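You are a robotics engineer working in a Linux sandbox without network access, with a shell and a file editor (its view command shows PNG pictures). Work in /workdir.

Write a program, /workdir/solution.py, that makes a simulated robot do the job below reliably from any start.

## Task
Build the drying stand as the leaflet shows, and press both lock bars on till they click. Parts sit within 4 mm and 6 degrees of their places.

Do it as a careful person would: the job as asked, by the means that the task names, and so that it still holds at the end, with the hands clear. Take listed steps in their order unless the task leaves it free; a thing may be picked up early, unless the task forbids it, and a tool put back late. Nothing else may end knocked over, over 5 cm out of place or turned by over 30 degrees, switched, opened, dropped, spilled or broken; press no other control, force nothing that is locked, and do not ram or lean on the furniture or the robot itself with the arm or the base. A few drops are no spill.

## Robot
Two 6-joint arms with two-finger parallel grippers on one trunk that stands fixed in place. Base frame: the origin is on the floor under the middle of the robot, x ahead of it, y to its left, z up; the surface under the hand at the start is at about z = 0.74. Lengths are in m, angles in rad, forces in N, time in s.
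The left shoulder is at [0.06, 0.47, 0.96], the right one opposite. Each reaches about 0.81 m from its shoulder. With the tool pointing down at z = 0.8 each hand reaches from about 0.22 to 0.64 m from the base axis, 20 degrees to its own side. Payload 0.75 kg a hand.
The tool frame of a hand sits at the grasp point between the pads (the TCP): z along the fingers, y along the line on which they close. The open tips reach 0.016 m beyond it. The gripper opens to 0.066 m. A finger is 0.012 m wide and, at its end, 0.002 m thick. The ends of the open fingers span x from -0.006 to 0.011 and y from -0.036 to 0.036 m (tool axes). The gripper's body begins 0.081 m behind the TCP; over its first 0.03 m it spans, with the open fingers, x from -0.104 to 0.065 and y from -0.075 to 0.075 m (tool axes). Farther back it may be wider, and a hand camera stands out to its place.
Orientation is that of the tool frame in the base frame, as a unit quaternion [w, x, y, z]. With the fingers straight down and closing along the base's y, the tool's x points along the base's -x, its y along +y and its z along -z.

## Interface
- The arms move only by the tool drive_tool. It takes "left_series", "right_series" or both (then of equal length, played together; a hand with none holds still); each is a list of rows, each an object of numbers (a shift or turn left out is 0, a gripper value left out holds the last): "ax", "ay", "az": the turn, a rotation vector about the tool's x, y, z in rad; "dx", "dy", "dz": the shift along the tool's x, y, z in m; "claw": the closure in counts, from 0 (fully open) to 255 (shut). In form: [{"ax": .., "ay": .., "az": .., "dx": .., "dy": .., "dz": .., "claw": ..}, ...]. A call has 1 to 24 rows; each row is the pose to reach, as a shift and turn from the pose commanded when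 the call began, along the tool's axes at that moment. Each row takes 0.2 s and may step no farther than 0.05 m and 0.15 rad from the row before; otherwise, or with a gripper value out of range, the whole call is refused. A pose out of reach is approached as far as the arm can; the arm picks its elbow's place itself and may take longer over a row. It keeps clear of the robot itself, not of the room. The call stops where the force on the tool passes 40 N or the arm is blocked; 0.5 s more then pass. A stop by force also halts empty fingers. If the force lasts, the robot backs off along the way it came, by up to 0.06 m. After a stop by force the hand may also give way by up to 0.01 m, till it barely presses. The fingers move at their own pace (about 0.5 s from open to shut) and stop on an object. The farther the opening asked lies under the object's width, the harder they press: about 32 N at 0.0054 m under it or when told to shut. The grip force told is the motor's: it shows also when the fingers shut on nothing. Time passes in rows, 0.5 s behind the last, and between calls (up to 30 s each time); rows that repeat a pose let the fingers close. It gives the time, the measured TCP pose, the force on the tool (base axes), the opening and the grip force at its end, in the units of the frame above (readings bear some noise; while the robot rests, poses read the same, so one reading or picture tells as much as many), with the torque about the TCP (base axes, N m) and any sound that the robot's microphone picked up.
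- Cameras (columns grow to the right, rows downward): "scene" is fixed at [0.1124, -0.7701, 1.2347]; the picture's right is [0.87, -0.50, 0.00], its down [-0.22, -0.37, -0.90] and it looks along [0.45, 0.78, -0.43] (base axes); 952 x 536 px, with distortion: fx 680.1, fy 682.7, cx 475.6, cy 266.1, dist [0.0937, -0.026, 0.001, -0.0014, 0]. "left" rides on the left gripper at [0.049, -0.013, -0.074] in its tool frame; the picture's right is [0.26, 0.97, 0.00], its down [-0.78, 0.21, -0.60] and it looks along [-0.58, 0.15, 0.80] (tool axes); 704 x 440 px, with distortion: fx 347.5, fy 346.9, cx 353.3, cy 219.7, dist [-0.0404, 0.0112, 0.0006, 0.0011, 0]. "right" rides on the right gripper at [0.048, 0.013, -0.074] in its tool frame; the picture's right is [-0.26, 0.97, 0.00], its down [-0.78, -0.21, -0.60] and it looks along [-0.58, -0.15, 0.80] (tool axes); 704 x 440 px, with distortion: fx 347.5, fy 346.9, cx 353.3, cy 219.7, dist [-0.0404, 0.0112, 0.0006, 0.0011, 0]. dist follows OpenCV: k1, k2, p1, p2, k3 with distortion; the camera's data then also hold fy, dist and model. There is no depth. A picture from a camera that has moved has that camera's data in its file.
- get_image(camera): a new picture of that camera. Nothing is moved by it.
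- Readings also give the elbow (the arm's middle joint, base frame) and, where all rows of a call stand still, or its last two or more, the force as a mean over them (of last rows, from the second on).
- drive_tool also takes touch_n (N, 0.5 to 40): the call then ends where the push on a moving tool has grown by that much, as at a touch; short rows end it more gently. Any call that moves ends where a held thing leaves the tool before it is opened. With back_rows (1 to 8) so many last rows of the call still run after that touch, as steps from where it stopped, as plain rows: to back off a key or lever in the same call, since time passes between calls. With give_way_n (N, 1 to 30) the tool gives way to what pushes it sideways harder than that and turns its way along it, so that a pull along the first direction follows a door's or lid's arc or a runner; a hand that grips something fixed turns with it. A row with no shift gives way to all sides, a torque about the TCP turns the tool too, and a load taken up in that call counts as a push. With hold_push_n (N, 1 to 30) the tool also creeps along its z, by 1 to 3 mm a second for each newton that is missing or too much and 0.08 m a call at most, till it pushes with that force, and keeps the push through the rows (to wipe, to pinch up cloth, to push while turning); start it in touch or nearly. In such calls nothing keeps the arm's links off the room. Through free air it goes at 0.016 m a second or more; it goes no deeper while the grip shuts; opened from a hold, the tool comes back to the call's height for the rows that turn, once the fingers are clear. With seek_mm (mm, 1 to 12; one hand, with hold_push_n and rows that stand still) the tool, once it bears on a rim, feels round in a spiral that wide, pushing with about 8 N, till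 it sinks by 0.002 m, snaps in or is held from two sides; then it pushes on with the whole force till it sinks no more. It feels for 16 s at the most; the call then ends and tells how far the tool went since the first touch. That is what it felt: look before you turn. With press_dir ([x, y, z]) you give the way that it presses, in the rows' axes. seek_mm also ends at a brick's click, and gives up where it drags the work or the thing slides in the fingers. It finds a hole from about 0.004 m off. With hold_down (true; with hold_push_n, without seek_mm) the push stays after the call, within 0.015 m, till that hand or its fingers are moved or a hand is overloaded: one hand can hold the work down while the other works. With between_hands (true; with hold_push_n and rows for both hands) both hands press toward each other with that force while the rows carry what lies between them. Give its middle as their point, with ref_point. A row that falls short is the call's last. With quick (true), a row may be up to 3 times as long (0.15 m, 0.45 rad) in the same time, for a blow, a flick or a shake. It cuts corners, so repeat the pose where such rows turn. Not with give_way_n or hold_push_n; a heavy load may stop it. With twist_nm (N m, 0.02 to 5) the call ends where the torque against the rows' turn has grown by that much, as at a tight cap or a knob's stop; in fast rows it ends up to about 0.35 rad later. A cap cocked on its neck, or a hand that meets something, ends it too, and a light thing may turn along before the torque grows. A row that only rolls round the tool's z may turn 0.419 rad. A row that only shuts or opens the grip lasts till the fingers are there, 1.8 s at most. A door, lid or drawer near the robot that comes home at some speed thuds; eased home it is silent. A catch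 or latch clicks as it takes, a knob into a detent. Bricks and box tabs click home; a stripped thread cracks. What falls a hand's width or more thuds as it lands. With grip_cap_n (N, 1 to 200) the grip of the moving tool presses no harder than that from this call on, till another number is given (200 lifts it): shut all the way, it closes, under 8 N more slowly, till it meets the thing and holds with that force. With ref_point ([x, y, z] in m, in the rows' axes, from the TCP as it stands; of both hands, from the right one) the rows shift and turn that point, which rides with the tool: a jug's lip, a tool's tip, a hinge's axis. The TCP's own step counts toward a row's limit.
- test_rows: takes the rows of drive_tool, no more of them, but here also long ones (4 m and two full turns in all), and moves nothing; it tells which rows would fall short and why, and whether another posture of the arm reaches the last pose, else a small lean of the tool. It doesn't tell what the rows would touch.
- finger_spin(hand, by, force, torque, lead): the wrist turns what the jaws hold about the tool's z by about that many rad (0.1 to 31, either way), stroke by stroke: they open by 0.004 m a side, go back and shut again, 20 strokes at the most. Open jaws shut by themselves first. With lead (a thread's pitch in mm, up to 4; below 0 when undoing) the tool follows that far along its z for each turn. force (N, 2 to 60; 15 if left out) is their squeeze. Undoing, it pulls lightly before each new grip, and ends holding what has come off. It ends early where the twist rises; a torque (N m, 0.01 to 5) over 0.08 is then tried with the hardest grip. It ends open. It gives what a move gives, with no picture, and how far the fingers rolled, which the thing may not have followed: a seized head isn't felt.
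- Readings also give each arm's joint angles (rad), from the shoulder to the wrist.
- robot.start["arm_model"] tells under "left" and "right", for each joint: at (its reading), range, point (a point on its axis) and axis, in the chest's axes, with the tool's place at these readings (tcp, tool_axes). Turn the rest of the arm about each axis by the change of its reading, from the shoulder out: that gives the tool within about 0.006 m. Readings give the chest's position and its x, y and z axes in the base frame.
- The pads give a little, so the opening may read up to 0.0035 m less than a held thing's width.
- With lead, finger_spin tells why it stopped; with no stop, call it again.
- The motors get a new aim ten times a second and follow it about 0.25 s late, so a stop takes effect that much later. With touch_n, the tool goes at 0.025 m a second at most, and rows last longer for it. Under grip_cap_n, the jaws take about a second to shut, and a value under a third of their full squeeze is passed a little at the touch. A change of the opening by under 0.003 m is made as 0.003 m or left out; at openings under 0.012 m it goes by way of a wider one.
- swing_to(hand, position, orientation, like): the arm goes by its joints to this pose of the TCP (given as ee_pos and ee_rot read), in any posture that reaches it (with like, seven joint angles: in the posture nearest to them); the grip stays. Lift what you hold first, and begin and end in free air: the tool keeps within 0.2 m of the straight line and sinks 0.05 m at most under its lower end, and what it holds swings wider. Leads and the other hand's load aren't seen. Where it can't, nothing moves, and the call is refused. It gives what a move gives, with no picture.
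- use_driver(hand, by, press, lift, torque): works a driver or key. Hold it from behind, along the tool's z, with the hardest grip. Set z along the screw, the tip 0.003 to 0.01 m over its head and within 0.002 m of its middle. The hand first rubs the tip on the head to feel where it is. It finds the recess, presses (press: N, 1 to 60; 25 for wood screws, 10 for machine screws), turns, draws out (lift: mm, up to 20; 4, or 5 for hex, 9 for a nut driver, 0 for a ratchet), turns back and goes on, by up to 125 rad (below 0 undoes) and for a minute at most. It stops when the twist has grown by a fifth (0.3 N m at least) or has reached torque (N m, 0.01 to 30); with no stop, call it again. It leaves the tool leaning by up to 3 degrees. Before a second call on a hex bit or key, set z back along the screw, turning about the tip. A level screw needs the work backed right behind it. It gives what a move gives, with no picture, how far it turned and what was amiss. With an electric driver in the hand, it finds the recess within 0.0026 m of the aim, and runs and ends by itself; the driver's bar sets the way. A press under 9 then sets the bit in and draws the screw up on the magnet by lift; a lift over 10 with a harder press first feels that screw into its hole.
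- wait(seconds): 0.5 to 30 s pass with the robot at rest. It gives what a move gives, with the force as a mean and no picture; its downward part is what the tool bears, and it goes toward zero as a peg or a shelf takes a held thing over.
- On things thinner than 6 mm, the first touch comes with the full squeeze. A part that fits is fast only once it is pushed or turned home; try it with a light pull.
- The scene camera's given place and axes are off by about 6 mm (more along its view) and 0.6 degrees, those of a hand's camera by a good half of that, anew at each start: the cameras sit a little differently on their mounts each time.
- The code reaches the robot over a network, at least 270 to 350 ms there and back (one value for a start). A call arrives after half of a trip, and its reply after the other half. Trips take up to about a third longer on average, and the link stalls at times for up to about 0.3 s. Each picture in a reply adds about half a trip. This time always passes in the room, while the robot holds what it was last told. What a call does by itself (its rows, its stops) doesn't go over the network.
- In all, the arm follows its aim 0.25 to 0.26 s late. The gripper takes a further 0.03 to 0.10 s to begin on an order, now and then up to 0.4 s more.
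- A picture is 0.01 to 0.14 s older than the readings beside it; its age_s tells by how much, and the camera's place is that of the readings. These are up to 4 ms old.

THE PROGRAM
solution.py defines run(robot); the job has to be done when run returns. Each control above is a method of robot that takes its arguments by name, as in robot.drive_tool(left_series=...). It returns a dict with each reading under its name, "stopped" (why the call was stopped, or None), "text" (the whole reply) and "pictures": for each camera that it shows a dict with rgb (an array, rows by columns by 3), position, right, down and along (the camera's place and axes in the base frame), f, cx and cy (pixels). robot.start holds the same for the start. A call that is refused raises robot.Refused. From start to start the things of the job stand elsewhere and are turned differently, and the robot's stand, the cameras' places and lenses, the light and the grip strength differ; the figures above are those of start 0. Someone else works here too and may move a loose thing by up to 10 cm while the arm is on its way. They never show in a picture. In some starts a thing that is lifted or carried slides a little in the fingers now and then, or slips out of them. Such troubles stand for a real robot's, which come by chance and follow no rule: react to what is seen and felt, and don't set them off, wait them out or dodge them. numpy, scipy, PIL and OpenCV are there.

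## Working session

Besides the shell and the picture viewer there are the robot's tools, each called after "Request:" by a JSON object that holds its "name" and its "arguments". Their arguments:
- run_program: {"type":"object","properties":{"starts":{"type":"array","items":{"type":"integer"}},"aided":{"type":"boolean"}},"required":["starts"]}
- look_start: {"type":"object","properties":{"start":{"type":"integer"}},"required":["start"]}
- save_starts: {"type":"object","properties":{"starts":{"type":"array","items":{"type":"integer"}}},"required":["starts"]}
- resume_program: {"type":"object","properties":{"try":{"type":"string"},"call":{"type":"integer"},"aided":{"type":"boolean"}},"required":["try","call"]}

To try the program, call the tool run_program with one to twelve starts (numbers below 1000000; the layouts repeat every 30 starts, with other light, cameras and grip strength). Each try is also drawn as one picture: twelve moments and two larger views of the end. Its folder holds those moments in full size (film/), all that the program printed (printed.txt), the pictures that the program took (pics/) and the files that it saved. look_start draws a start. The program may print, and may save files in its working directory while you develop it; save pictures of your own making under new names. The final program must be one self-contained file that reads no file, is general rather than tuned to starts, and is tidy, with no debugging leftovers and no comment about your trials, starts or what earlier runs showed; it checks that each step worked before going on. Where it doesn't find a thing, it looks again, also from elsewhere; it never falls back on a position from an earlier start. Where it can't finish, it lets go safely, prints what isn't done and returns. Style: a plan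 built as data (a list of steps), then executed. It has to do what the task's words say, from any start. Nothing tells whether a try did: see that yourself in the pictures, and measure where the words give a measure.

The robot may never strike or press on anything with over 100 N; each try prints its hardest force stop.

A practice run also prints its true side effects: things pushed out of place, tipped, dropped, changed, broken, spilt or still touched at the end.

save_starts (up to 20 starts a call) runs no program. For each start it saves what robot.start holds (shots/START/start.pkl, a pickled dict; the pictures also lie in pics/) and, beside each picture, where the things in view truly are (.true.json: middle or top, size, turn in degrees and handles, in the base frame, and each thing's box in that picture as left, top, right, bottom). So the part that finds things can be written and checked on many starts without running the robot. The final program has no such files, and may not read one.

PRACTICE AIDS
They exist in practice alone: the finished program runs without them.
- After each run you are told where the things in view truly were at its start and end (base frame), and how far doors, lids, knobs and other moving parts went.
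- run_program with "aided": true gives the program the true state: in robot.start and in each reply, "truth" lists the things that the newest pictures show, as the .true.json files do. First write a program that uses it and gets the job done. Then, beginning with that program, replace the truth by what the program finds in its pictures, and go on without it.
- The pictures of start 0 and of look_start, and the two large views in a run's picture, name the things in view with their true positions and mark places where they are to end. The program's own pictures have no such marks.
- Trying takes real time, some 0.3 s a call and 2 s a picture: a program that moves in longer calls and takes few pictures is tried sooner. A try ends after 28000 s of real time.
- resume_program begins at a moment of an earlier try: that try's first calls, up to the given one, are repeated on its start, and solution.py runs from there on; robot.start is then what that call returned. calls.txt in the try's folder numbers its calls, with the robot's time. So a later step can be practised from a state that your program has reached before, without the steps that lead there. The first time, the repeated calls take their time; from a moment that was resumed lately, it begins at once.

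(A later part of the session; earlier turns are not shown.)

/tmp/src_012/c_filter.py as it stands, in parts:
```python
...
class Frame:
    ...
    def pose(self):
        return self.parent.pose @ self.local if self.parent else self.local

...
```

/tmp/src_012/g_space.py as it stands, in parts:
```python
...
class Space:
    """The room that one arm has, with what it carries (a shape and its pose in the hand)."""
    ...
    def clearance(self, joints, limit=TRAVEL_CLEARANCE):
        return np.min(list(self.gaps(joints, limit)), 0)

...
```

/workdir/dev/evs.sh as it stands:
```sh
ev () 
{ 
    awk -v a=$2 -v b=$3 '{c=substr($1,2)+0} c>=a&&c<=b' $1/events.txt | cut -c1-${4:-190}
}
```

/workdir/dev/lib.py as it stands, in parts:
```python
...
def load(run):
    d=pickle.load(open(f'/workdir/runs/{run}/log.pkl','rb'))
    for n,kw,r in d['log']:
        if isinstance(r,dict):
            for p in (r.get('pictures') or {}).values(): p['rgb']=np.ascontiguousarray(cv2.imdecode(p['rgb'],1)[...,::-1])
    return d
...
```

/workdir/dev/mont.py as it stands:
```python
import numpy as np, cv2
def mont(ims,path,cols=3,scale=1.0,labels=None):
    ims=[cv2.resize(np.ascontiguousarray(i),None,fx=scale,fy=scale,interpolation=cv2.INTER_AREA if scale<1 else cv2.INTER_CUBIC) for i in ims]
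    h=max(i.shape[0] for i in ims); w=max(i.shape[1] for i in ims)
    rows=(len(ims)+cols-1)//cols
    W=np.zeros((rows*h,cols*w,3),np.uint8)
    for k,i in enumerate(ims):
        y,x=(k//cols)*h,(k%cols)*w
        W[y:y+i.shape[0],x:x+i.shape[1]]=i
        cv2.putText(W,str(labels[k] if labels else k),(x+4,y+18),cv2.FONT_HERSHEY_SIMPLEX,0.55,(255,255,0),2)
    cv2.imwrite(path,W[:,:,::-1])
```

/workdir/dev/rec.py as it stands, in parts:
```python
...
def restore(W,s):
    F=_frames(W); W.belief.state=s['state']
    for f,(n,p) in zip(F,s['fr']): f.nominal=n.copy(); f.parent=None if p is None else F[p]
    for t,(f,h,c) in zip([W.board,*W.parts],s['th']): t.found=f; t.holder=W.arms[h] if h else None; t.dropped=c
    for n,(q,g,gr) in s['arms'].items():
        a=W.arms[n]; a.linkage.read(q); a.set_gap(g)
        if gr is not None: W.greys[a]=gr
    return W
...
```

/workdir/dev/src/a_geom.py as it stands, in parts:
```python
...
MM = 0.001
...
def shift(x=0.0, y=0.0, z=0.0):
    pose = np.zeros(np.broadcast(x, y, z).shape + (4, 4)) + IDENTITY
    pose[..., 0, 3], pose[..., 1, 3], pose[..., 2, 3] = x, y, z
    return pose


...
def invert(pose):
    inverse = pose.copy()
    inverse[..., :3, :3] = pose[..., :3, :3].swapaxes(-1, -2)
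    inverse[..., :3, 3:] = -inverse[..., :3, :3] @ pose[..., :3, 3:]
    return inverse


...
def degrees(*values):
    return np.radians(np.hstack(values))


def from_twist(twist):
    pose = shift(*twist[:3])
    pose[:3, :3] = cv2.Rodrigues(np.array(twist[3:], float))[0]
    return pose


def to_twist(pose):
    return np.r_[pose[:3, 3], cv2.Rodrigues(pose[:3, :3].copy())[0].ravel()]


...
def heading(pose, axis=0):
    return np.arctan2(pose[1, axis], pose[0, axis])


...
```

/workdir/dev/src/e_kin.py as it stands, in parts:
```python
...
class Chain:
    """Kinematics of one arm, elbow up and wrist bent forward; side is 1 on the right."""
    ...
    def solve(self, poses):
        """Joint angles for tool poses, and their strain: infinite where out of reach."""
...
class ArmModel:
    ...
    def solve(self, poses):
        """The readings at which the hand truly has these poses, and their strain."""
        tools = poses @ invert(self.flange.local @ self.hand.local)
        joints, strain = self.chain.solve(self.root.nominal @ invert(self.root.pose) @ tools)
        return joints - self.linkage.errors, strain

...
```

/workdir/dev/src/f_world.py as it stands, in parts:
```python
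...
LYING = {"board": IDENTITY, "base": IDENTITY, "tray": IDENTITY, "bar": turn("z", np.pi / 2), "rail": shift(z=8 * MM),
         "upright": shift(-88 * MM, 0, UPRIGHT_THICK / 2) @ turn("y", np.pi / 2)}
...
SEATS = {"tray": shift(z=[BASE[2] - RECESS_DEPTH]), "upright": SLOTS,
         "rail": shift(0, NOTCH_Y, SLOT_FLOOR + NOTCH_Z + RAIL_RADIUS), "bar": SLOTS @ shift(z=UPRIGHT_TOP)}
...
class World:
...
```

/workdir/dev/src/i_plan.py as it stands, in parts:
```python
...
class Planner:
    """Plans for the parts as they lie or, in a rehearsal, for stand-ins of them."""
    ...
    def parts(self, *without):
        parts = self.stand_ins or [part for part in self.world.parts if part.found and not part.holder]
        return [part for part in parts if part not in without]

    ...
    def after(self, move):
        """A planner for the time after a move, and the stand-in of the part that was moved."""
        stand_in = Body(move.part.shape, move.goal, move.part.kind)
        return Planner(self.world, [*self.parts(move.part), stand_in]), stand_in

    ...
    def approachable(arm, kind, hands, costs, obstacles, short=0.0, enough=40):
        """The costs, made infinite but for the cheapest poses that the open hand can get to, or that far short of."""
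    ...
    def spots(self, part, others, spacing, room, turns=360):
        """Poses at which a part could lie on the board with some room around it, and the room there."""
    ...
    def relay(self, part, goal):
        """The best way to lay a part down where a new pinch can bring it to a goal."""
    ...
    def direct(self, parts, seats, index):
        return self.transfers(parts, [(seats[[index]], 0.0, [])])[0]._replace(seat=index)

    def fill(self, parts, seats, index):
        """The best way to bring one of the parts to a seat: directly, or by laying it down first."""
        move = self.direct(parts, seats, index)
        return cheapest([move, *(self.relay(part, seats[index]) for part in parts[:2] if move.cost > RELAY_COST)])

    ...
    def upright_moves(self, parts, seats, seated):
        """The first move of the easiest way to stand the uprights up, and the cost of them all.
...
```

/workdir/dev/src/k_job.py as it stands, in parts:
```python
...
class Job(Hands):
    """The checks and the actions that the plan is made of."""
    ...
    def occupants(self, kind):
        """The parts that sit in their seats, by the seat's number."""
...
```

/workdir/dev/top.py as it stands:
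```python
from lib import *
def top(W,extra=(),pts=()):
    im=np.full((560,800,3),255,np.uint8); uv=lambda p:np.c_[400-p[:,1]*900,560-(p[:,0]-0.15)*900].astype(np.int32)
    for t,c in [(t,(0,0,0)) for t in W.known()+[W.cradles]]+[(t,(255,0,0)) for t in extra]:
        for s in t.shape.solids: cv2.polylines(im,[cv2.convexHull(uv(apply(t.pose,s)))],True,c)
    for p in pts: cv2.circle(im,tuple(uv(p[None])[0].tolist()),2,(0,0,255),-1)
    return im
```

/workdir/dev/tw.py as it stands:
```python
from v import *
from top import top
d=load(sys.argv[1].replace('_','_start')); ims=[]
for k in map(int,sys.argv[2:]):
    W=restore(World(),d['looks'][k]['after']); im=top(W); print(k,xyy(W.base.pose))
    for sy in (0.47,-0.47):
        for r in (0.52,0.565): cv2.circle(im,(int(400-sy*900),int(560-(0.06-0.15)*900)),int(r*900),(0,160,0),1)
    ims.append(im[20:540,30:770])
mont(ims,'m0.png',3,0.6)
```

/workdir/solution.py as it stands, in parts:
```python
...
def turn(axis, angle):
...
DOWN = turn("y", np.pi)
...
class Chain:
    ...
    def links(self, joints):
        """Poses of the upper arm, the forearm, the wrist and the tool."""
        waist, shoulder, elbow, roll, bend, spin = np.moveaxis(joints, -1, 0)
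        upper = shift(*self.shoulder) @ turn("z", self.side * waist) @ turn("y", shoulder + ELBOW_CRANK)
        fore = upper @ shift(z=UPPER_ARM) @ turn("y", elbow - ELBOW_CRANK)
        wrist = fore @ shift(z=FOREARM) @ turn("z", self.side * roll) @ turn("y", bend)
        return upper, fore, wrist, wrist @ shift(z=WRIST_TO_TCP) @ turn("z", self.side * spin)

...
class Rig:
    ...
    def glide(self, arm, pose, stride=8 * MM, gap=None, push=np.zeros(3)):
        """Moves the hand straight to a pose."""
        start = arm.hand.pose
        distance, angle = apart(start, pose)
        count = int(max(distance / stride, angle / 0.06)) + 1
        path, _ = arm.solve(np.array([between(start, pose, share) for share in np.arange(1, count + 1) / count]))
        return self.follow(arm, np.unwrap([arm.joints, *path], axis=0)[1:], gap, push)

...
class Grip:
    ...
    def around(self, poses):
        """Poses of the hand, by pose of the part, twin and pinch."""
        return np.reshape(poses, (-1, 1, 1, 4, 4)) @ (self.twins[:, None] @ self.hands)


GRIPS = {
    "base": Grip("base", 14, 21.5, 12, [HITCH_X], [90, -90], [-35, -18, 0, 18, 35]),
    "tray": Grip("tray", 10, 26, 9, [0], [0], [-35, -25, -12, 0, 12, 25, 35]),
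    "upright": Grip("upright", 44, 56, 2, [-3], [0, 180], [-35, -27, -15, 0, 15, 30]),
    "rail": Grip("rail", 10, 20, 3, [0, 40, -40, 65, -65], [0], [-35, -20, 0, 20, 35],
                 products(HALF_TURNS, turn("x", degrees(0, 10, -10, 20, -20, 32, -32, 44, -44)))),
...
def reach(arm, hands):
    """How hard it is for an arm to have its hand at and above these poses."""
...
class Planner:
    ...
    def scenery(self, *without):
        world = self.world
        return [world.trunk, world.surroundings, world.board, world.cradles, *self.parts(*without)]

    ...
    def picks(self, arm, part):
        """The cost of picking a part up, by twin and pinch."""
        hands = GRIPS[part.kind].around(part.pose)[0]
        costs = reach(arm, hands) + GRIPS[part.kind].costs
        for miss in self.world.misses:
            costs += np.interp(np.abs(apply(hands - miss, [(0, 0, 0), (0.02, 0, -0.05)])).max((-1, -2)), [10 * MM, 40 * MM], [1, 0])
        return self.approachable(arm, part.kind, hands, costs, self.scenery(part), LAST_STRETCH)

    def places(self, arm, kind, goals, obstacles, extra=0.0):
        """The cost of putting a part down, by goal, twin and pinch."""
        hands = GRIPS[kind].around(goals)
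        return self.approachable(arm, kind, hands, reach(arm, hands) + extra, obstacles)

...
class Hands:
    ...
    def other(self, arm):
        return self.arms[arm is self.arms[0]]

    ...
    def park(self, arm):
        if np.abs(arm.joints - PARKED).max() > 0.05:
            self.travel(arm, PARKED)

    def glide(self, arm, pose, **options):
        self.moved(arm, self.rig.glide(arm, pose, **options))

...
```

```bash
cd /workdir/dev && cat v.py | head -30; . ./evs.sh; grep -v 'glide\|  look' ../runs/013_start73/events.txt | cut -c1-150 | head -90
```

```text
"v.py RUN look-indices... [r = recompute absorb, d = also detect]"
from lib import *
_s=open('/workdir/dev/rec.py').read(); exec(_s[:_s.index('class Rec')]); exec(_s[_s.index('def rel('):_s.index('_look=Hands')])
def at(d,k,when='before'):
    L=d['looks'][k]; W=restore(World(),L[when]); P=[]; tp=[]
    for i,n in enumerate(L['arms']):
        r=d['log'][L['call']+i][2]; a=W.arms[n]
        if when=='before': a.hand.loosen(spread(0.1,0.06))
        P.append(W.develop(a,r['pictures'][n])); tp+=r.get('truth',[])
    return W,P,tp
def over(W,P,scale=1):
    S=W.sight(P,W.known())
    for x in S: x.match(1.2)
    return [drawS(p,S,scale) for p in P]
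if __name__=='__main__':
    ims=[]; A=sys.argv[1:]
    for a in A:
        if '_' in a: d=load(a.replace('_','_start'))
        if not a.isdigit(): continue
        W,P,tp=at(d,int(a),'before' if 'r' in A or 'd' in A else 'after')
        if 'r' in A or 'd' in A: W.absorb(P)
        if 'd' in A: W.detect(P[0])
        ims+=[bright(p.rgb,g=0.8) for p in P] if 'raw' in A else over(W,P)
    mont(ims,'m0.png',3 if len(ims)>4 else 2,0.85 if len(ims)>4 else 1)
c7 L2 t10   FOUND board base tray upright upright bar bar rail rail rail
c19 L6 t50   FOUND rail[-15. 261.   7.]
c23 L8 t60 grasp left tray#1 cost 2.1 lean 35 roll -0
c32 L10 t78 insert left [0.    0.    0.019]
c35 L10 t92 watch right  
c49 L13 t112 open_fingers left 0.026000000000000002
c51 L13 t115 back_off left
c54 L14 t118 tow left base#0 cost 14.4 lean 18 roll 0
c55 L14 t153 grasp left base#0 cost 14.4 lean 18 roll 0
c65 L16 t181 open_fingers left 0.0235
c67 L16 t184 back_off left
c68 L16 t187 examine 1
c72 L17 t200 tow left base#0 cost 14.6 lean 0 roll -0
c74 L17 t226 grasp left base#0 cost 14.6 lean 0 roll -0
c82 L19 t241 open_fingers left 0.0235
c84 L19 t244 back_off left
c85 L19 t246 examine 1
c89 L20 t258 tow left base#0 cost 17.0 lean 35 roll 0
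c91 L20 t296 grasp left base#0 cost 17.0 lean 35 roll 0
c99 L22 t314 open_fingers left 0.0235
c101 L22 t317 back_off left
c102 L22 t320 examine 1
c104 L23 t322 tow left base#0 cost 13.0 lean 35 roll -0
c104 L23 t322 grasp left base#0 cost 13.0 lean 35 roll -0
c112 L25 t360 open_fingers left 0.0235
c114 L25 t363 back_off left
c115 L25 t365 examine 1
c117 L26 t369 tow left base#0 cost 12.4 lean 35 roll -0
c117 L26 t369 grasp left base#0 cost 12.4 lean 35 roll -0
c125 L28 t399 open_fingers left 0.0235
c127 L28 t402 back_off left
c128 L28 t404 examine 1
c130 L29 t407 tow left base#0 cost 11.5 lean 35 roll -0
c130 L29 t407 grasp left base#0 cost 11.5 lean 35 roll -0
c138 L31 t434 open_fingers left 0.0235
c140 L31 t437 back_off left
c141 L31 t440 examine 1
c143 L32 t443 grasp right upright#3 cost 1.1 lean 30 roll -0
c152 L34 t467 insert right [-0.1    0.     0.006]
c154 L34 t474 watch left  
c167 L37 t491 open_fingers right 0.056
c169 L37 t494 back_off right
c176 L38 t518 END tra[-0.3 0.1 -0.8|0.1 0.1 -0.1] upr[-1.1 -0.4 -1.0|0.2 0.2 -0.2]
```

```bash
cd /workdir/dev && cat lib.py | head -40; cat ../runs/013_start73/printed.txt | head -20 | cut -c1-200; cat > t.py <<'E'
from v import *
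d=load('013_start73')
W=restore(World(),d['end']); P=Planner(W)
class J: pass
j=J(); j.world=W; j.planner=P
seated=Job.occupants(j,'upright'); print(seated)
loose=[p for p in P.parts(*seated.values()) if p.kind=='upright']; print(loose)
seats=W.base.pose@SEATS['upright']
print(P.upright_moves(loose,seats,seated))
st=seated[1]
m=P.direct([st],seats,0); print(m.cost)
print(P.after(m)[0].fill(loose,seats,1).cost)
E
python t.py
```

```text
import glob, os, sys, pickle, json, time
os.environ.setdefault('OPENBLAS_NUM_THREADS','1')
for _f in sorted(glob.glob(os.path.dirname(os.path.abspath(__file__))+'/src/[a-x]_*.py')): exec(compile(open(_f).read(),_f,'exec'))
from mont import mont
np.set_printoptions(suppress=True,linewidth=200,precision=4)
def camT(p):
    u,s,vt=np.linalg.svd(np.array([p['right'],p['down'],p['along']]).T); T=shift(*p['position']); T[:3,:3]=u@vt; return T
KIND={'bamboo stand base':'base','drip tray':'tray','stand upright':'upright','bamboo rail':'rail','lock bar':'bar','stand parts board':'board'}
def true_poses(th):
    out={}
    for t in th:
        k=KIND.get(t['name'])
        if not k: continue
        T=shift(*t['centre'])@turn('z',t['yaw']*DEG)
        if k=='upright': T=shift(*t['centre'])@turn('y',np.pi/2)@shift(z=-0.0815)
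        elif k=='board': T=shift(*t['centre'][:2],0.746)
        elif k!='rail': T=T@shift(z=-t['size'][2]/2)
        out[(k,tuple(t['centre']))]=(k,T)
    return list(out.values())
def drawS(pic,S,scale=1):
    im=cv2.resize(np.clip(pic.rgb,0,255).astype(np.uint8),None,fx=scale,fy=scale,interpolation=cv2.INTER_CUBIC)
    for s in S:
        if s.picture is not pic or not len(s): continue
        u,n,_=s.lay_out(); f=getattr(s,'found',np.zeros(len(u)))
        for a,b in zip((u+0.5)*scale-0.5,f):
            if abs(a).max()<5000: cv2.circle(im,(int(a[0]*8),int(a[1]*8)),7,(255,0,255) if b>0.5 else (255,255,0),-1,cv2.LINE_AA,3)
    return im
def wire(im,pic,frames,scale=1,col=(0,255,0)):
    for f in frames:
        u,z=pic.project(apply(f.pose,f.shape.probes))
        for a in ((u+0.5)*scale-0.5)[(z>0.01)&pic.holds(u,0)]: cv2.circle(im,(int(a[0]*8),int(a[1]*8)),8,col,-1,cv2.LINE_AA,3)
    return im
def bright(rgb,scale=1,g=0.6): return cv2.resize(np.clip(255*(np.asarray(rgb)/255.)**g,0,255).astype(np.uint8),None,fx=scale,fy=scale,interpolation=cv2.INTER_CUBIC)
def q_of(r,h): return np.delete(np.array(r[h+'_joint angles']),2)
def shot_truth(s):
    th={}
    for f in glob.glob(f'/workdir/shots/{s}/pics/*.true.json'):
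        j=json.load(open(f)); j=j if isinstance(j,list) else j.get('things',j)
        for t in j: th[(t['name'],tuple(t['centre']))]=t
    return true_poses(th.values())
stand upright 2 in its slot: no hand can bring the upright to its place
stand upright 2 in its slot: no hand can bring the upright to its place
stand upright 2 in its slot: no hand can bring the upright to its place
stand upright 2 in its slot: no hand can bring the upright to its place
stand upright 2 in its slot: no hand can bring the upright to its place
stand upright 2 in its slot: no hand can bring the upright to its place
stand upright 2 in its slot: no hand can bring the upright to its place
stand upright 2 in its slot: no hand can bring the upright to its place
stand upright 2 in its slot: no hand can bring the upright to its place
stand upright 2 in its slot: no hand can bring the upright to its place
Not done: stand upright 2 in its slot; lay rail 1 into its notches; lay rail 2 into its notches; lay rail 3 into its notches; lay rail 4 into its notches; set lock bar 1 on its pegs; set lock bar 2 on
                                                                                                                                                                                                        
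{1: <lib.Thing object at 0x7f3dc4a9ad70>}
[<lib.Thing object at 0x7f3dc4a9ac40>]
(Transfer(cost=np.float64(1.383491312417959), arm=<lib.ArmModel object at 0x7f3dc4854ad0>, part=<lib.Thing object at 0x7f3dc4a9ad70>, pinch=array([[-0.5   ,  0.    ,  0.866 , -0.0111],
       [ 0.    ,  1.    ,  0.    ,  0.    ],
       [-0.866 ,  0.    , -0.5   ,  0.0952],
       [ 0.    ,  0.    ,  0.    ,  1.    ]]), goal=array([[ 0.9795, -0.2015, -0.0007,  0.5436],
       [ 0.2015,  0.9795,  0.0033,  0.1018],
       [-0.    , -0.0034,  1.    ,  0.7528],
       [ 0.    ,  0.    ,  0.    ,  1.    ]]), seat=0), np.float64(6.060971161054676))
1.383491312417959
3.677479848636717
```

```bash
cd /workdir/dev && cat > t.py <<'E'
from v import *
d=load('013_start73')
W=restore(World(),d['looks'][-1]['after']); P=Planner(W)
class J: pass
j=J(); j.world=W; j.planner=P
seated=Job.occupants(j,'upright'); print(seated)
loose=[p for p in P.parts(*seated.values()) if p.kind=='upright']; print(loose)
seats=W.base.pose@SEATS['upright']
print(P.upright_moves(loose,seats,seated)[1])
st=seated[1]
m=P.direct([st],seats,0); print(m.cost)
for a in P.arms:
    g=GRIPS['upright']
    print(a.name,reach(a,g.around(st.pose)[0]).min(0),P.picks(a,st).min(0))
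    print(a.name,reach(a,g.around(seats[0])[0]).min(0),P.places(a,'upright',seats[0],P.scenery(st))[0].min(0))
    print(a.name,'loose',reach(a,g.around(loose[0].pose)[0]).min(0),P.picks(a,loose[0]).min(0))
if m.cost<99: print(P.after(m)[0].fill(loose,seats,1).cost)
E
python t.py; diff <(cat src/[a-x]_*.py rec.py) ../solution.py | head; ls ../runs/013_start73
```

```text
{1: <lib.Thing object at 0x7fc303a9ad70>}
[<lib.Thing object at 0x7fc303a9ac40>]
inf
1.3836400026768731
left [   inf    inf    inf 1.9322 0.9963 0.6738 0.3344 0.4668 0.7068 1.8101    inf    inf] [   inf    inf    inf    inf    inf 0.6738    inf    inf    inf    inf    inf    inf]
left [   inf    inf    inf 3.4024 1.4154 0.7098 0.4003 0.4709 1.2465 3.2838    inf    inf] [   inf    inf    inf    inf    inf 0.7098 0.4003 0.4709    inf    inf    inf    inf]
left loose [inf inf inf inf inf inf inf inf inf inf inf inf] [inf inf inf inf inf inf inf inf inf inf inf inf]
right [   inf    inf    inf 3.0084 1.0341 0.6738 0.3344 0.4668 0.8754 2.8711    inf    inf] [   inf    inf    inf    inf    inf 0.6738    inf    inf    inf    inf    inf    inf]
right [inf inf inf inf inf inf inf inf inf inf inf inf] [inf inf inf inf inf inf inf inf inf inf inf inf]
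right loose [0.4678 0.2877 1.4859    inf    inf    inf    inf    inf    inf    inf 1.2372 0.1579] [0.4678 0.2877 1.4859    inf    inf    inf    inf    inf    inf    inf 1.2372 0.1579]
inf
calls.txt
events.txt
film
film.png
log.pkl
pics
printed.txt
solution.py
```

```bash
cd /workdir/dev && cat > t.py <<'E'
from v import *
d=load('013_start73')
for s in (d['looks'][-1]['after'],d['end']):
    W=restore(World(),s); P=Planner(W)
    class J: pass
    j=J(); j.world=W; j.planner=P
    seated=Job.occupants(j,'upright')
    loose=[p for p in P.parts(*seated.values()) if p.kind=='upright']
    seats=W.base.pose@SEATS['upright']
    st=seated[1]
    m=P.direct([st],seats,0); Q=P.after(m)[0]
    print(to_twist(invert(W.board.pose)@loose[0].pose@invert(LYING['upright'])))
    for a in P.arms:
        print(a.name,Q.places(a,'upright',seats[1],Q.scenery(loose[0]))[0])
    sp,ro=Q.spots(loose[0],Q.parts(loose[0]),0.025,0.012,360); print(len(sp),ro.max(initial=0))
    print(Q.relay(loose[0],seats[1]).cost)
E
python t.py; python tw.py 013_73 37
```

```text
[ 0.1027 -0.2085  0.0006 -0.0024 -0.0004 -0.0008]
left [[   inf    inf    inf    inf    inf 0.6782    inf    inf    inf    inf    inf    inf]
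 [   inf    inf    inf    inf    inf    inf    inf    inf    inf    inf    inf    inf]]
right [[   inf    inf    inf    inf    inf 0.6782    inf    inf    inf    inf    inf    inf]
 [   inf    inf    inf    inf    inf    inf    inf    inf    inf    inf    inf    inf]]
253 0.03
inf
[ 0.1027 -0.2085  0.0006 -0.0024 -0.0004 -0.0008]
left [[   inf    inf    inf    inf    inf 0.6782    inf    inf    inf    inf    inf    inf]
 [   inf    inf    inf    inf    inf    inf    inf    inf    inf    inf    inf    inf]]
right [[   inf    inf    inf    inf    inf 0.6782    inf    inf    inf    inf    inf    inf]
 [   inf    inf    inf    inf    inf    inf    inf    inf    inf    inf    inf    inf]]
253 0.03
3.677479848636717
37 (0.446 0.082 12)
```

View /workdir/dev/m0.png

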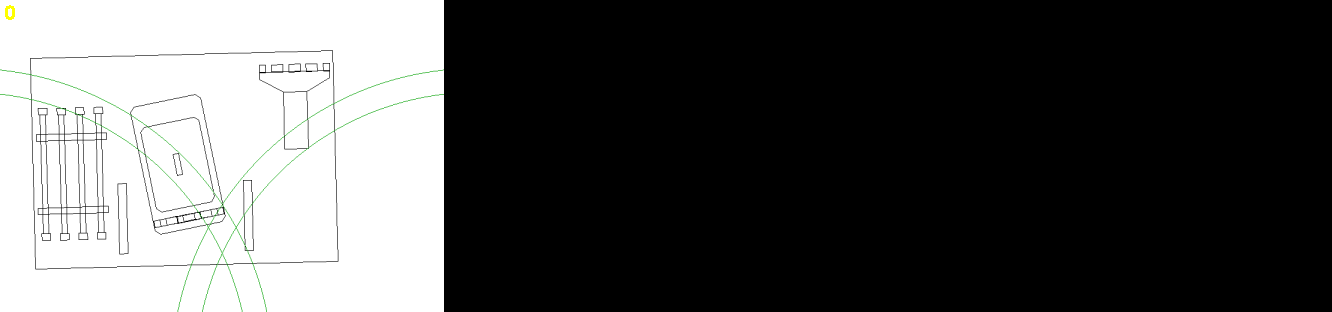

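```bash
cd /workdir/dev && cat > t.py <<'E'
from v import *
d=load('013_start73')
for s in (d['looks'][-1]['after'],d['end']):
    W=restore(World(),s); P=Planner(W)
    class J: pass
    j=J(); j.world=W; j.planner=P
    seated=Job.occupants(j,'upright')
    loose=[p for p in P.parts(*seated.values()) if p.kind=='upright']
    seats=W.base.pose@SEATS['upright']
    st=seated[1]
    m=P.direct([st],seats,0); self=P.after(m)[0]; part=loose[0]; goal=seats[1]
    spots, rooms = self.spots(part, self.parts(part), 25 * MM, 12 * MM, 360)
    onward, obstacles = np.full(len(spots), np.inf), self.scenery(part)
    hands = GRIPS[part.kind].around(spots)
    for arm in self.arms:
        totals = reach(arm, hands) + self.places(arm, part.kind, goal, obstacles)[0].min(0)
        totals[totals > totals.min((1, 2), keepdims=True)] = np.inf
        o=self.approachable(arm, part.kind, hands, totals, obstacles, enough=600).min((1, 2))
        print(arm.name,np.isfinite(totals.min((1,2))).sum(),np.isfinite(o).sum())
        idx=np.argwhere(np.isfinite(totals))
        H=hands[tuple(idx.T)]
        if len(H):
          for ob in obstacles:
            c=Space(arm,[ob],0.056).clearance(arm.solve(H)[0],0.01)
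            if c.min()<0.002: print('  ',getattr(ob,'kind',None),(c*1e3).round(1)[:20])
E
python t.py
```

```text
left 0 0
right 110 46
   None [-23.4  10.    1.6  10.   10.   10.   10.   10.   10.   10.   10.   10.   10.   10.   10.   10.   10.   10.   10.   10. ]
   board [0.5 0.5 0.5 0.5 0.5 0.5 0.5 0.5 0.5 0.5 0.5 0.5 0.5 0.5 0.5 0.5 0.5 0.5 0.5 0.5]
left 0 0
right 110 45
   None [-23.4  10.    1.6  10.   10.   10.   10.   10.   10.   10.   10.   10.   10.   10.   10.   10.   10.   10.   10.   10. ]
   board [0.5 0.5 0.5 0.5 0.5 0.5 0.5 0.5 0.5 0.5 0.5 0.5 0.5 0.5 0.5 0.5 0.5 0.5 0.5 0.5]
```

```bash
cd /workdir/dev && grep -n "can't be put" -B9 ../runs/013_start89/events.txt | cut -c1-170 | head -60
```

```text
98-c128 L31 t336 grasp right upright#2 cost 0.7 lean 30 roll -0
99-c130 L31 t340   look r 0.2s  
100-c131 L32 t343     glide err [ 0.5 -0.   0.9] F [ 2.  1. -0.] gap 55.9 
101-c132 L32 t343   look r 0.2s  
102-c133 L33 t346     glide err [0.3 0.2 0.5] F [ 2.  0. -1.] gap 55.9 
103-c134 L33 t347     glide err [0.1 0.4 1.6] F [ 1.  0. -2.] gap 48.1 
104-c136 L33 t351     glide err [-0.1 -0.7 -0.3] F [ 3.  1. -3.] gap 43.3 upr[67.6 -221.4 13.7|-17.2 88.8 16.5]
105-c137 L33 t353     glide err [ 0.2  0.8 -2.2] F [ 6.  2. -3.] gap 43.3 upr[90.4 -210.6 55.0|-17.1 88.8 16.7]
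106-c137 L33 t353 insert right [-0.1    0.     0.006]
107:c137 L33 t353 TROUBLE the upright can't be put down as it is held
--
116-c145 L35 t367 grasp right upright#2 cost 0.7 lean 30 roll -0
117-c147 L35 t369   look r 0.3s  
118-c148 L36 t372     glide err [-0.4 -0.7  0.7] F [-2. -2. -2.] gap 55.9 
119-c149 L36 t372   look r 0.2s  
120-c150 L37 t375     glide err [-0.5  0.5  1.1] F [-1. -0. -1.] gap 55.9 
121-c151 L37 t376     glide err [-0.3  0.3  1.2] F [-2. -0.  0.] gap 48.1 
122-c153 L37 t380     glide err [-0.6 -1.  -1. ] F [ 3.  2. -3.] gap 43.3 upr[43.7 -231.3 13.1|-17.1 88.7 16.5]
123-c154 L37 t382     glide err [ 0.6 -1.  -0. ] F [ 4. -0. -3.] gap 43.3 upr[67.9 -221.6 57.8|-17.2 88.9 16.6]
124-c154 L37 t382 insert right [-0.1    0.     0.006]
125:c154 L37 t382 TROUBLE the upright can't be put down as it is held
--
134-c162 L39 t395 grasp right upright#2 cost 0.7 lean 30 roll -0
135-c164 L39 t397   look r 0.2s  
136-c165 L40 t400     glide err [0.2 0.2 1. ] F [ 6.  2. -2.] gap 55.9 
137-c166 L40 t400   look r 0.2s  
138-c167 L41 t403     glide err [0.6 0.2 1.3] F [ 6.  3. -3.] gap 55.9 
139-c168 L41 t405     glide err [-1.   0.3  1.4] F [-5. -2. -1.] gap 48.1 
140-c170 L41 t408     glide err [-0.4 -0.7 -0.2] F [-2. -1. -2.] gap 43.3 upr[42.4 -231.3 14.3|-17.3 88.8 16.6]
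141-c171 L41 t410     glide err [ 0.1 -0.5 -1. ] F [ 4.  2. -3.] gap 43.3 upr[66.1 -221.6 56.9|-17.3 88.9 16.7]
142-c171 L41 t410 insert right [-0.1    0.     0.006]
143:c171 L41 t410 TROUBLE the upright can't be put down as it is held
```

```bash
cd /workdir/dev && cat > t.py <<'E'
from v import *
d=load('013_start89')
W=restore(World(),d['looks'][33]['before']); P=Planner(W)
arm=W.arms['right']; part=W.parts[2]; print(part.holder)
seat=W.base.pose@SEATS['upright'][1]; print(seat[:3,3],np.degrees(heading(seat)))
for tw in GRIPS['upright'].twins:
    H=seat@tw@invert(part.local); print(reach(arm,H[None]))
    for back in (0,0.035,0.07):
      for dz in (0,0.002):
        q,s=arm.solve(shift(z=dz)@H@shift(z=-back))
        print(back,dz,s,q,[(i,getattr(o,'kind',None),(1e3*Space(arm,[o],0.056).clearance(q,0.01)).round(1)) for i,o in enumerate(P.scenery()) if Space(arm,[o],0.056).clearance(q,0.01)<0.01])
E
python t.py
```

```text
<lib.ArmModel object at 0x7f9bb7426ad0>
[ 0.3353 -0.0501  0.7526] -21.597190845617313
[0.6792]
0 0 0.0 [ 1.3992  0.7602  1.478  -1.1039  1.3548  2.2765] []
0 0.002 0.0 [ 1.3992  0.756   1.4783 -1.1033  1.3568  2.2729] []
0.035 0 0.0 [ 1.4598  0.741   1.4429 -1.0637  1.4241  2.2548] [(0, None, array([3.7]))]
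0.035 0.002 0.0 [ 1.4597  0.737   1.4427 -1.0633  1.4263  2.2512] [(0, None, array([3.7]))]
0.07 0 0.0 [ 1.5185  0.7301  1.3932 -1.0286  1.4981  2.2309] []
0.07 0.002 0.0 [ 1.5185  0.7264  1.3926 -1.0285  1.5005  2.2273] []
[2.1198]
0 0 1.4400071913434715 [ 0.6741  1.0033  0.9913  0.8043  1.7604 -2.1886] [(6, 'upright', array([-3.]))]
0 0.002 1.3947950454966704 [ 0.6741  0.9996  0.9916  0.8049  1.7627 -2.1859] [(6, 'upright', array([-1.1]))]
0.035 0 2.849606399679247 [ 0.6286  1.0466  0.8416  0.8015  1.8618 -2.1335] [(6, 'upright', array([-1.8]))]
0.035 0.002 2.81182323762674 [ 0.6286  1.0433  0.8413  0.8023  1.8642 -2.1307] [(6, 'upright', array([-0.]))]
0.07 0 5.447015826510135 [ 0.5858  1.1257  0.6232  0.8214  1.9834 -2.0481] [(6, 'upright', array([-1.9]))]
0.07 0.002 5.4219913368795005 [ 0.5858  1.123   0.6219  0.8229  1.986  -2.0446] [(6, 'upright', array([-0.8]))]
```

```bash
cd /workdir/dev && ls ../runs/013_start70/film | head -20; cat drv0.py | head -50; python - <<'E'
import pickle,glob,re,collections
for f in sorted(glob.glob('/workdir/runs/01[1-3]_start*/log.pkl')):
    try: d=pickle.load(open(f,'rb'))
    except Exception as e: continue
    for i,(n,kw,r) in enumerate(d['log']):
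        if isinstance(r,dict) and 'out of reach' in r.get('text',''):
            h='right' if 'right_series' in kw else 'left'
            print(f.split('/')[-2],i,h,r[h+'_joint angles'],r[h+'_ee_pos'],r['text'].split('\n')[0][:230])
E
```

```text
00_0s.png
01_41s.png
02_70s.png
03_111s.png
04_140s.png
05_261s.png
06_348s.png
07_488s.png
08_604s.png
09_832s.png
10_974s.png
11_1134s.png
class Drv:
    def __init__(s,robot): s.robot=robot; s.cmd={}; s.log=[]; s.r=robot.start
    def rec(s,h,tag,r): 
        s.r=r; s.log.append(dict(hand=h,tag=tag,cmd=s.cmd[h].copy(),r={k:v for k,v in r.items() if k not in('truth',)})); return r
    def swing(s,h,T,tag='swing'):
        q=ik(h,T)[0]; s.cmd[h]=T.copy()
        return s.rec(h,tag,s.robot.swing_to(hand=h,position=[float(x) for x in T[:3,3]],orientation=quat(T),like=[float(x) for x in np.insert(q,2,0)]))
    def rows(s,h,Ts,tag='',claw=None,**kw):
        rows=[]
        for T in Ts:
            D=np.linalg.inv(s.cmd[h])@T; v=Rot.from_matrix(D[:3,:3]).as_rotvec()
            rows.append(dict(zip(('dx','dy','dz','ax','ay','az'),map(float,np.r_[D[:3,3],v]))))
            if claw is not None: rows[-1]['claw']=claw
        r=s.robot.drive_tool(**{h+'_series':rows},**kw); s.cmd[h]=Ts[-1].copy()
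        if r['stopped']: print('STOP',r['stopped'])
        return s.rec(h,tag,r)
    def move(s,h,T,tag='',n=None,hold=0,**kw):
        A=s.cmd[h]; v=Rot.from_matrix(T[:3,:3]@A[:3,:3].T).as_rotvec(); d=T[:3,3]-A[:3,3]
        n=n or int(max(np.linalg.norm(d)/0.03,np.linalg.norm(v)/0.14))+1
        return s.rows(h,[mk(Rot.from_rotvec(v*k/n).as_matrix()@A[:3,:3],A[:3,3]+d*k/n) for k in range(1,n+1)]+[T]*hold,tag,**kw)
    def shift(s,h,d,**kw): T=s.cmd[h].copy(); T[:3,3]+=d; return s.move(h,T,**kw)
    def pic(s,cam,tag=''):
        im=s.robot.get_image(camera=cam); s.log.append(dict(hand=cam,tag='pic'+tag,pic=im['pictures'][cam],truth=im.get('truth'),r=s.r)); return im
    def save(s): pickle.dump(dict(start=s.robot.start,log=s.log),open('log.pkl','wb'))
013_start70 413 right [1.293, 0.833, 0.0, 1.262, -0.862, 0.948, -1.499] [0.3345, 0.0442, 0.8177] clock: 975.0
013_start70 414 right [1.304, 0.824, 0.0, 1.271, -0.857, 0.963, -1.504] [0.329, 0.0423, 0.8199] clock: 976.9
```

```bash
cd /workdir/dev && python - <<'E'
import pickle
d=pickle.load(open('/workdir/runs/013_start70/log.pkl','rb'))
import numpy as np
for i,(n,kw,r) in enumerate(d['log']):
    if isinstance(r,dict) and ("body" in r.get('text','') or 'reach' in r.get('text','')):
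        print(i,[l for l in r['text'].split('\n') if 'body' in l or 'reach' in l], [k for k in r if k not in d['log'][0][2]])
E
. ./evs.sh; ev ../runs/013_start70 300 470 150 | grep -v '  look' | head -70
```

```text
413 ["right hand out of reach, approached as far as the arm can: row 1 (row 1: the arm would meet the robot's body; short by 0.005 m and 0.0 rad)"] ['right hand out of reach, approached as far as the arm can', "right joints allow a turn about the tool's z of"]
414 ["right hand out of reach, approached as far as the arm can: row 5 (row 5: the arm would meet the robot's body; short by 0.005 m and 0.0 rad)"] ['right hand out of reach, approached as far as the arm can', "right joints allow a turn about the tool's z of"]
c306 L68 t756 grasp right rail#9 cost 0.6 lean 20 roll -10
c312 L69 t777     glide err [1.1 0.3 0.9] F [4. 6. 0.] gap 19.9 
c314 L70 t780     glide err [ 0.3  0.7 -0.2] F [4. 4. 0.] gap 19.9 
c315 L70 t781     glide err [-0.   1.9  0.7] F [6. 7. 1.] gap 13.7 
c316 L70 t782     glide err [-0.7  0.5  0.2] F [-4. -4. -2.] gap 13.7 
c318 L70 t786     glide err [-0.5 -0.3 -0.9] F [-2. -3. -3.] gap 8.6 rai[-4.0 0.0 27.3|0.0 0.1 0.2]
c319 L70 t789     glide err [ 1.2 -0.6 -1.3] F [-2. -3. -3.] gap 8.6 rai[11.7 7.7 73.1|-0.0 0.2 0.2]
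c319 L70 t789 insert right [ 0.    -0.048  0.155]
c320 L70 t790 watch left  
c324 L71 t800     glide err [2.4 0.1 1.2] F [ 2.  2. -1.] gap 8.6 rai[-2.0 -1.2 23.1|-10.0 -0.1 -0.1]
c327 L72 t803     glide err [2.5 0.4 3.3] F [5. 6. 2.] gap 8.6 rai[-2.1 -1.7 19.8|-10.5 0.2 -0.1]
c328 L72 t805     glide err [ 0.4 -0.6  1.2] F [-5. -6. -2.] gap 8.6 rai[-0.7 0.4 17.7|-9.9 -0.0 -0.2]
c329 L72 t806     glide err [1.  0.5 1.8] F [-0. -1. -0.] gap 8.2 rai[-0.6 -1.0 18.4|-10.2 0.1 0.1]
c330 L72 t808     glide err [1.  0.5 1.9] F [ 2.  2. -2.] gap 8.2 rai[-0.6 -1.0 18.4|-10.1 0.1 0.2]
c331 L72 t810     glide err [ 0.1 -0.2 -1.1] F [-4. -4. -4.] gap 8.2 rai[-0.2 0.2 6.9|-9.9 -0.1 -0.0]
c334 L73 t813     glide err [ 1.4  0.4 -0.6] F [1. 1. 5.] gap 8.2 rai[-1.1 -1.0 -0.6|-10.0 -0.0 -0.2]
c334 L73 t813 open_fingers right 0.02
c336 L73 t816 back_off right
c337 L73 t819     glide err [ 0.9  0.7 -0.1] F [5. 6. 2.] gap 20.3 
c339 L74 t819 grasp left rail#6 cost 1.5 lean 35 roll 0
c344 L75 t837     glide err [-0.7  0.5  0.1] F [ 1. -1. -1.] gap 19.9 
c346 L76 t840     glide err [-0.7 -0.3 -0.3] F [-0.  1. -1.] gap 19.9 
c347 L76 t841     glide err [-1.9  0.5 -1.5] F [-2.  3. -2.] gap 14.0 
c348 L76 t843     glide err [-0.2 -0.2  0.4] F [ 1. -1. -2.] gap 14.0 
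c350 L76 t846     glide err [0.2 0.2 0.2] F [ 0. -2. -2.] gap 8.6 rai[97.0 -178.7 -129.6|0.1 0.1 28.0]
c351 L76 t848     glide err [-0.9  0.8 -0.9] F [ 2. -1. -3.] gap 8.6 rai[123.6 -165.3 -89.9|-0.0 -0.1 27.9]
c351 L76 t848 insert left [ 0.    -0.016  0.155]
c354 L76 t860 watch right  
c358 L77 t870     glide err [-0.6 -0.1 -0.7] F [ 3. -5. -0.] gap 8.6 rai[0.5 0.6 21.5|20.0 0.1 -0.2]
c361 L78 t873     glide err [-0.4  1.2 -1.3] F [ 2. -2. -0.] gap 8.6 rai[1.0 -1.0 15.2|20.1 0.0 0.2]
c362 L78 t875     glide err [-0.6  0.9 -0.8] F [-4.  5. -3.] gap 8.6 rai[1.0 -0.4 15.8|20.0 0.0 -0.0]
c363 L78 t876     glide err [-0.4  0.4  0.4] F [-1.  2. -2.] gap 8.6 rai[0.5 -0.1 17.0|20.0 0.0 -0.0]
c364 L78 t878     glide err [-0.1 -0.4 -1. ] F [ 3. -5. -1.] gap 8.6 rai[-0.1 0.5 7.0|19.9 -0.1 -0.2]
c367 L79 t881     glide err [0.2 0.5 0. ] F [ 1. -2.  7.] gap 8.6 rai[0.1 -0.5 0.0|19.8 -0.0 -0.1]
c367 L79 t881 open_fingers left 0.02
c369 L79 t885 back_off left
c370 L79 t888     glide err [ 0.4 -0.3 -0.7] F [-0.  2. -2.] gap 19.9 
c372 L80 t888 grasp right bar#5 cost 0.6 lean -15 roll -0
c376 L81 t901     glide err [-1.2 -0.2 -1.1] F [-3. -2. -2.] gap 26.1 
c378 L82 t904     glide err [-0.2  0.3 -0.2] F [-1. -1. -0.] gap 26.1 
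c379 L82 t906     glide err [-0.1 -1.3 -0.5] F [-1. -1.  0.] gap 19.9 
c381 L82 t909     glide err [-0.3  0.6 -1. ] F [ 1.  0. -4.] gap 14.8 bar[-85.6 115.2 -150.5|0.4 -0.1 -62.2]
c382 L82 t911     glide err [ 0.1 -0.  -1.2] F [ 1.  0. -1.] gap 14.8 bar[-75.1 121.3 -102.3|0.5 -0.1 -62.2]
c382 L82 t911 insert right [0.1   0.    0.164]
c385 L82 t925 watch left  
c389 L83 t934     glide err [ 0.9  1.3 -2.8] F [ 3.  2. -3.] gap 14.8 bar[-0.2 -1.5 12.1|0.4 -0.0 -0.0]
c392 L84 t937     glide err [ 1.3  1.2 -0.4] F [ 2.  2. -1.] gap 14.8 bar[-0.5 -1.7 9.1|-0.0 0.0 0.0]
c393 L84 t938     glide err [ 1.1  0.4 -0.5] F [ 2.  0. -1.] gap 14.8 bar[-0.9 -0.9 9.0|-0.1 0.1 -0.1]
c394 L84 t940     glide err [-0.  -0.  -0.3] F [ 1.  2. -1.] gap 14.8 bar[-0.0 0.1 9.1|0.2 -0.1 -0.1]
c395 L84 t942     glide err [0.7 0.9 0.2] F [-0.  0. -2.] gap 14.8 bar[-0.1 -1.1 1.1|0.2 -0.1 -0.1]
c398 L85 t945     glide err [0.4 0.1 0.8] F [1. 0. 6.] gap 14.8 bar[-0.3 -0.2 0.8|0.2 -0.1 -0.2]
c398 L85 t945 press right
c402 L85 t951 SOUND snap
c402 L85 t951 open_fingers right 0.026000000000000002
c404 L85 t954 back_off right
c405 L85 t957     glide err [ 0.6  0.8 -0.2] F [-1. -2. -2.] gap 25.7 
c407 L86 t957 grasp right bar#4 cost 1.4 lean 38 roll -0
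c413 L87 t975     glide err [-26.2  -0.1  33.1] F [ -3. -13.   2.] gap 25.7 
c414 L87 t977     glide err [-32.   -1.7  35.4] F [ -4. -12.   3.] gap 25.7 
c414 L87 t977 TROUBLE the fingers did not get down beside the bar
c414 L87 t977 back_off right
c415 L87 t980     glide err [-30.3  -0.5  26.9] F [-0. -4. -2.] gap 25.7 
c415 L87 t980 grasp right bar#4 cost 2.1 lean -38 roll 0
c419 L88 t993     glide err [-31.4  -1.6  29.1] F [-1. -6. -0.] gap 25.7 
c420 L88 t995     glide err [-29.6  -0.5  28.8] F [-1.  0. -0.] gap 25.7 
c420 L88 t995 TROUBLE the fingers did not get down beside the bar
c420 L88 t995 grasp right bar#4 cost 2.2 lean 38 roll -0
c424 L89 t1009     glide err [-29.8  -1.3  28.6] F [ 1.  2. -1.] gap 25.7 
c425 L89 t1012     glide err [-30.3  -1.   27.7] F [ 1.  5. -2.] gap 25.7 
c425 L89 t1012 TROUBLE the fingers did not get down beside the bar
```

View /workdir/runs/013_start70/film/10_974s.png

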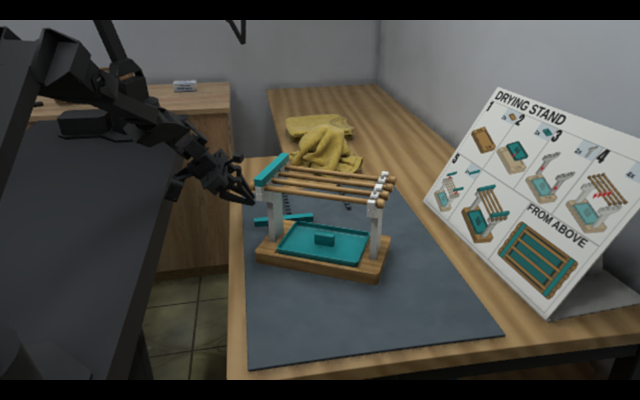

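```bash
cd /workdir/dev && cat > t.py <<'E'
from v import *
d=load('013_start70')
ch=Chain(1)
aim=None
for i,(n,kw,r) in enumerate(d['log']):
    if n=='swing_to' and kw['hand']=='right':
        aim=shift(*kw['position']); w,x,y,z=kw['orientation']; aim[:3,:3]=Rotation.from_quat([x,y,z,w]).as_matrix()
    if n=='drive_tool' and 'right_series' in kw:
        row=kw['right_series'][-1]
        aim=aim@from_twist(np.array([row[k] for k in ("dx", "dy", "dz", "ax", "ay", "az")]))
        if 403<i<426: print(i,len(kw['right_series']),r['clock'],(1e3*(aim[:3,3]-r['right_ee_pos'])).round(1),r['right_force'],r['right_ee_pos'],r['stopped'])
for i in (411,413): print(d['log'][i][2]['text'])
E
python t.py
```

```text
404 2 954.2 [ 2.1  2.4 11.7] [1.3, 1.4, -1.1] [0.3812, -0.0774, 0.9298] None
405 10 957.1 [ 0.1  0.2 11.6] [-0.6, -1.9, -1.6] [0.3752, -0.092, 0.9975] None
408 2 960.1 [ 0.   0.1 11.2] [0.4, -0.3, -1.5] [0.3753, -0.0919, 0.9979] None
410 24 970.9 [-0.2  5.5  9.6] [-3.9, -11.1, -1.3] [0.3354, 0.0078, 0.9605] None
411 7 973.1 [ 0.1  7.1 16.9] [-1.2, -6.2, -0.8] [0.3325, 0.0431, 0.8206] None
413 8 975.0 [ 28.3   7.3 -16.9] [-3.3, -13.1, 2.3] [0.3345, 0.0442, 0.8177] None
414 8 976.9 [ 33.8   9.2 -19.1] [-3.6, -11.7, 3.0] [0.329, 0.0423, 0.8199] None
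415 11 980.0 [ 30.7   6.1 -12.3] [-0.4, -3.5, -1.8] [0.2568, 0.0398, 0.9022] None
416 24 985.8 [ 33.2   4.2 -22.9] [-0.3, 0.3, 3.1] [0.2922, 0.0455, 0.8706] None
417 7 988.0 [ 32.9   5.  -13.5] [1.4, 9.0, -2.4] [0.3045, 0.0439, 0.8548] None
419 14 992.8 [ 33.    9.  -12.5] [-0.7, -6.1, -0.1] [0.3337, 0.0425, 0.8176] None
420 8 995.3 [ 31.4   7.6 -12.5] [-0.6, 0.0, -0.5] [0.3354, 0.0438, 0.8174] None
421 24 1001.4 [30.1  5.9 -1.6] [0.4, 0.1, -4.5] [0.2921, 0.0433, 0.9198] None
422 12 1004.6 [ 30.7   6.  -12. ] [2.8, 10.6, -0.4] [0.3216, 0.0438, 0.8508] None
424 14 1009.0 [ 31.8   8.6 -11.6] [1.3, 1.7, -0.7] [0.3512, 0.0434, 0.814] None
425 8 1011.5 [ 32.4   8.3 -10.8] [1.0, 4.9, -2.3] [0.3507, 0.0436, 0.8131] None
clock: 973.1
left_ee_pos: [0.3665, 0.3218, 1.0946]
left_ee_rot: [0.13, -0.001, 0.989, -0.064]
left_force: [-1.4, -0.2, -2.0]
left_wrist_torque: [-0.03, -0.15, 0.03]
left_finger_gap: 0.0659
left_finger_force: 0.0
left_joint angles: [0.449, -0.248, 0.0, 1.751, 0.003, 1.349, 0.449]
left_elbow: [0.046, 0.4771, 1.2652]
right_ee_pos: [0.3325, 0.0431, 0.8206]
right_ee_rot: [-0.008, 0.934, 0.064, 0.352]
right_force: [-1.2, -6.2, -0.8]
right_wrist_torque: [0.17, 0.01, 0.15]
right_finger_gap: 0.0257
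right_finger_force: 0.2
right_joint angles: [1.297, 0.824, 0.0, 1.269, -0.857, 0.953, -1.499]
right_elbow: [0.131, -0.2189, 1.1201]
right joints allow a turn about the tool's z of: [4.538, -1.571]
chest position: [0.0, -0.0001, 0.96]
chest axes: [[1.0, 0.0, 0.0], [0.0, 1.0, 0.0], [0.0, 0.0, 1.0]]
clock: 975.0
left_ee_pos: [0.3665, 0.3218, 1.0947]
left_ee_rot: [0.13, -0.001, 0.989, -0.064]
left_force: [-1.0, -0.6, -1.9]
left_wrist_torque: [-0.03, -0.12, 0.03]
left_finger_gap: 0.0659
left_finger_force: 0.1
left_joint angles: [0.449, -0.248, 0.0, 1.751, 0.005, 1.349, 0.449]
left_elbow: [0.046, 0.4771, 1.2652]
right_ee_pos: [0.3345, 0.0442, 0.8177]
right_ee_rot: [-0.009, 0.933, 0.065, 0.354]
right_force: [-3.3, -13.1, 2.3]
right_wrist_torque: [0.13, 0.01, 0.08]
right_finger_gap: 0.0257
right_finger_force: 0.1
right_joint angles: [1.293, 0.833, 0.0, 1.262, -0.862, 0.948, -1.499]
right_elbow: [0.132, -0.2181, 1.118]
right hand out of reach, approached as far as the arm can: row 1 (row 1: the arm would meet the robot's body; short by 0.005 m and 0.0 rad)
right joints allow a turn about the tool's z of: [0.0, -1.571]
chest position: [0.0, -0.0001, 0.96]
chest axes: [[1.0, 0.0, 0.0], [0.0, 1.0, 0.0], [0.0, 0.0, 1.0]]
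```

```bash
cd /workdir/dev && cp -r src /tmp/src_013 && cat > probe.py <<'E'


def run(robot):
    import pickle
    job=Hands(robot); rng=np.random.default_rng(1); out=[]
    arm=job.world.arms['right']
    job.park(job.other(arm))
    job.rig.glide(arm,shift(0.36,-0.1,1.0)@DOWN)
    trunk=Space(arm,[job.world.trunk],0.026)
    while len(out)<700:
        T=shift(rng.uniform(0.18,0.42),rng.uniform(-0.38,0.16),rng.choice([0.765,rng.uniform(0.76,1.1)]))@turn('z',rng.uniform(-1.3,1.3))@turn('y',-rng.uniform(-0.3,1.5))@DOWN@turn('z',rng.choice([0,np.pi,rng.uniform(-3,3)]))
        q,s=arm.chain.solve(T)
        if not np.isfinite(s) or s>4: continue
        w=arm.chain.links(q)[2][:3,3]
        if w[0]>0.3: continue
        c=trunk.clearance(q,0.1)[0]
        if c<-0.015: continue
        row=dict(zip(("dx", "dy", "dz", "ax", "ay", "az"), to_twist(invert(job.rig.aims[arm]) @ T).tolist()))
        try: r=robot.test_rows(right_series=[row])['text']
        except robot.Refused as e: r='REFUSED '+str(e)
        out.append((T,q,c,r))
    pickle.dump(out,open('probe.pkl','wb'))
    print(out[0][3]); print(out[1][3])
E
cat src/[a-x]_*.py probe.py > ../solution.py
```

```text
(no output)
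```

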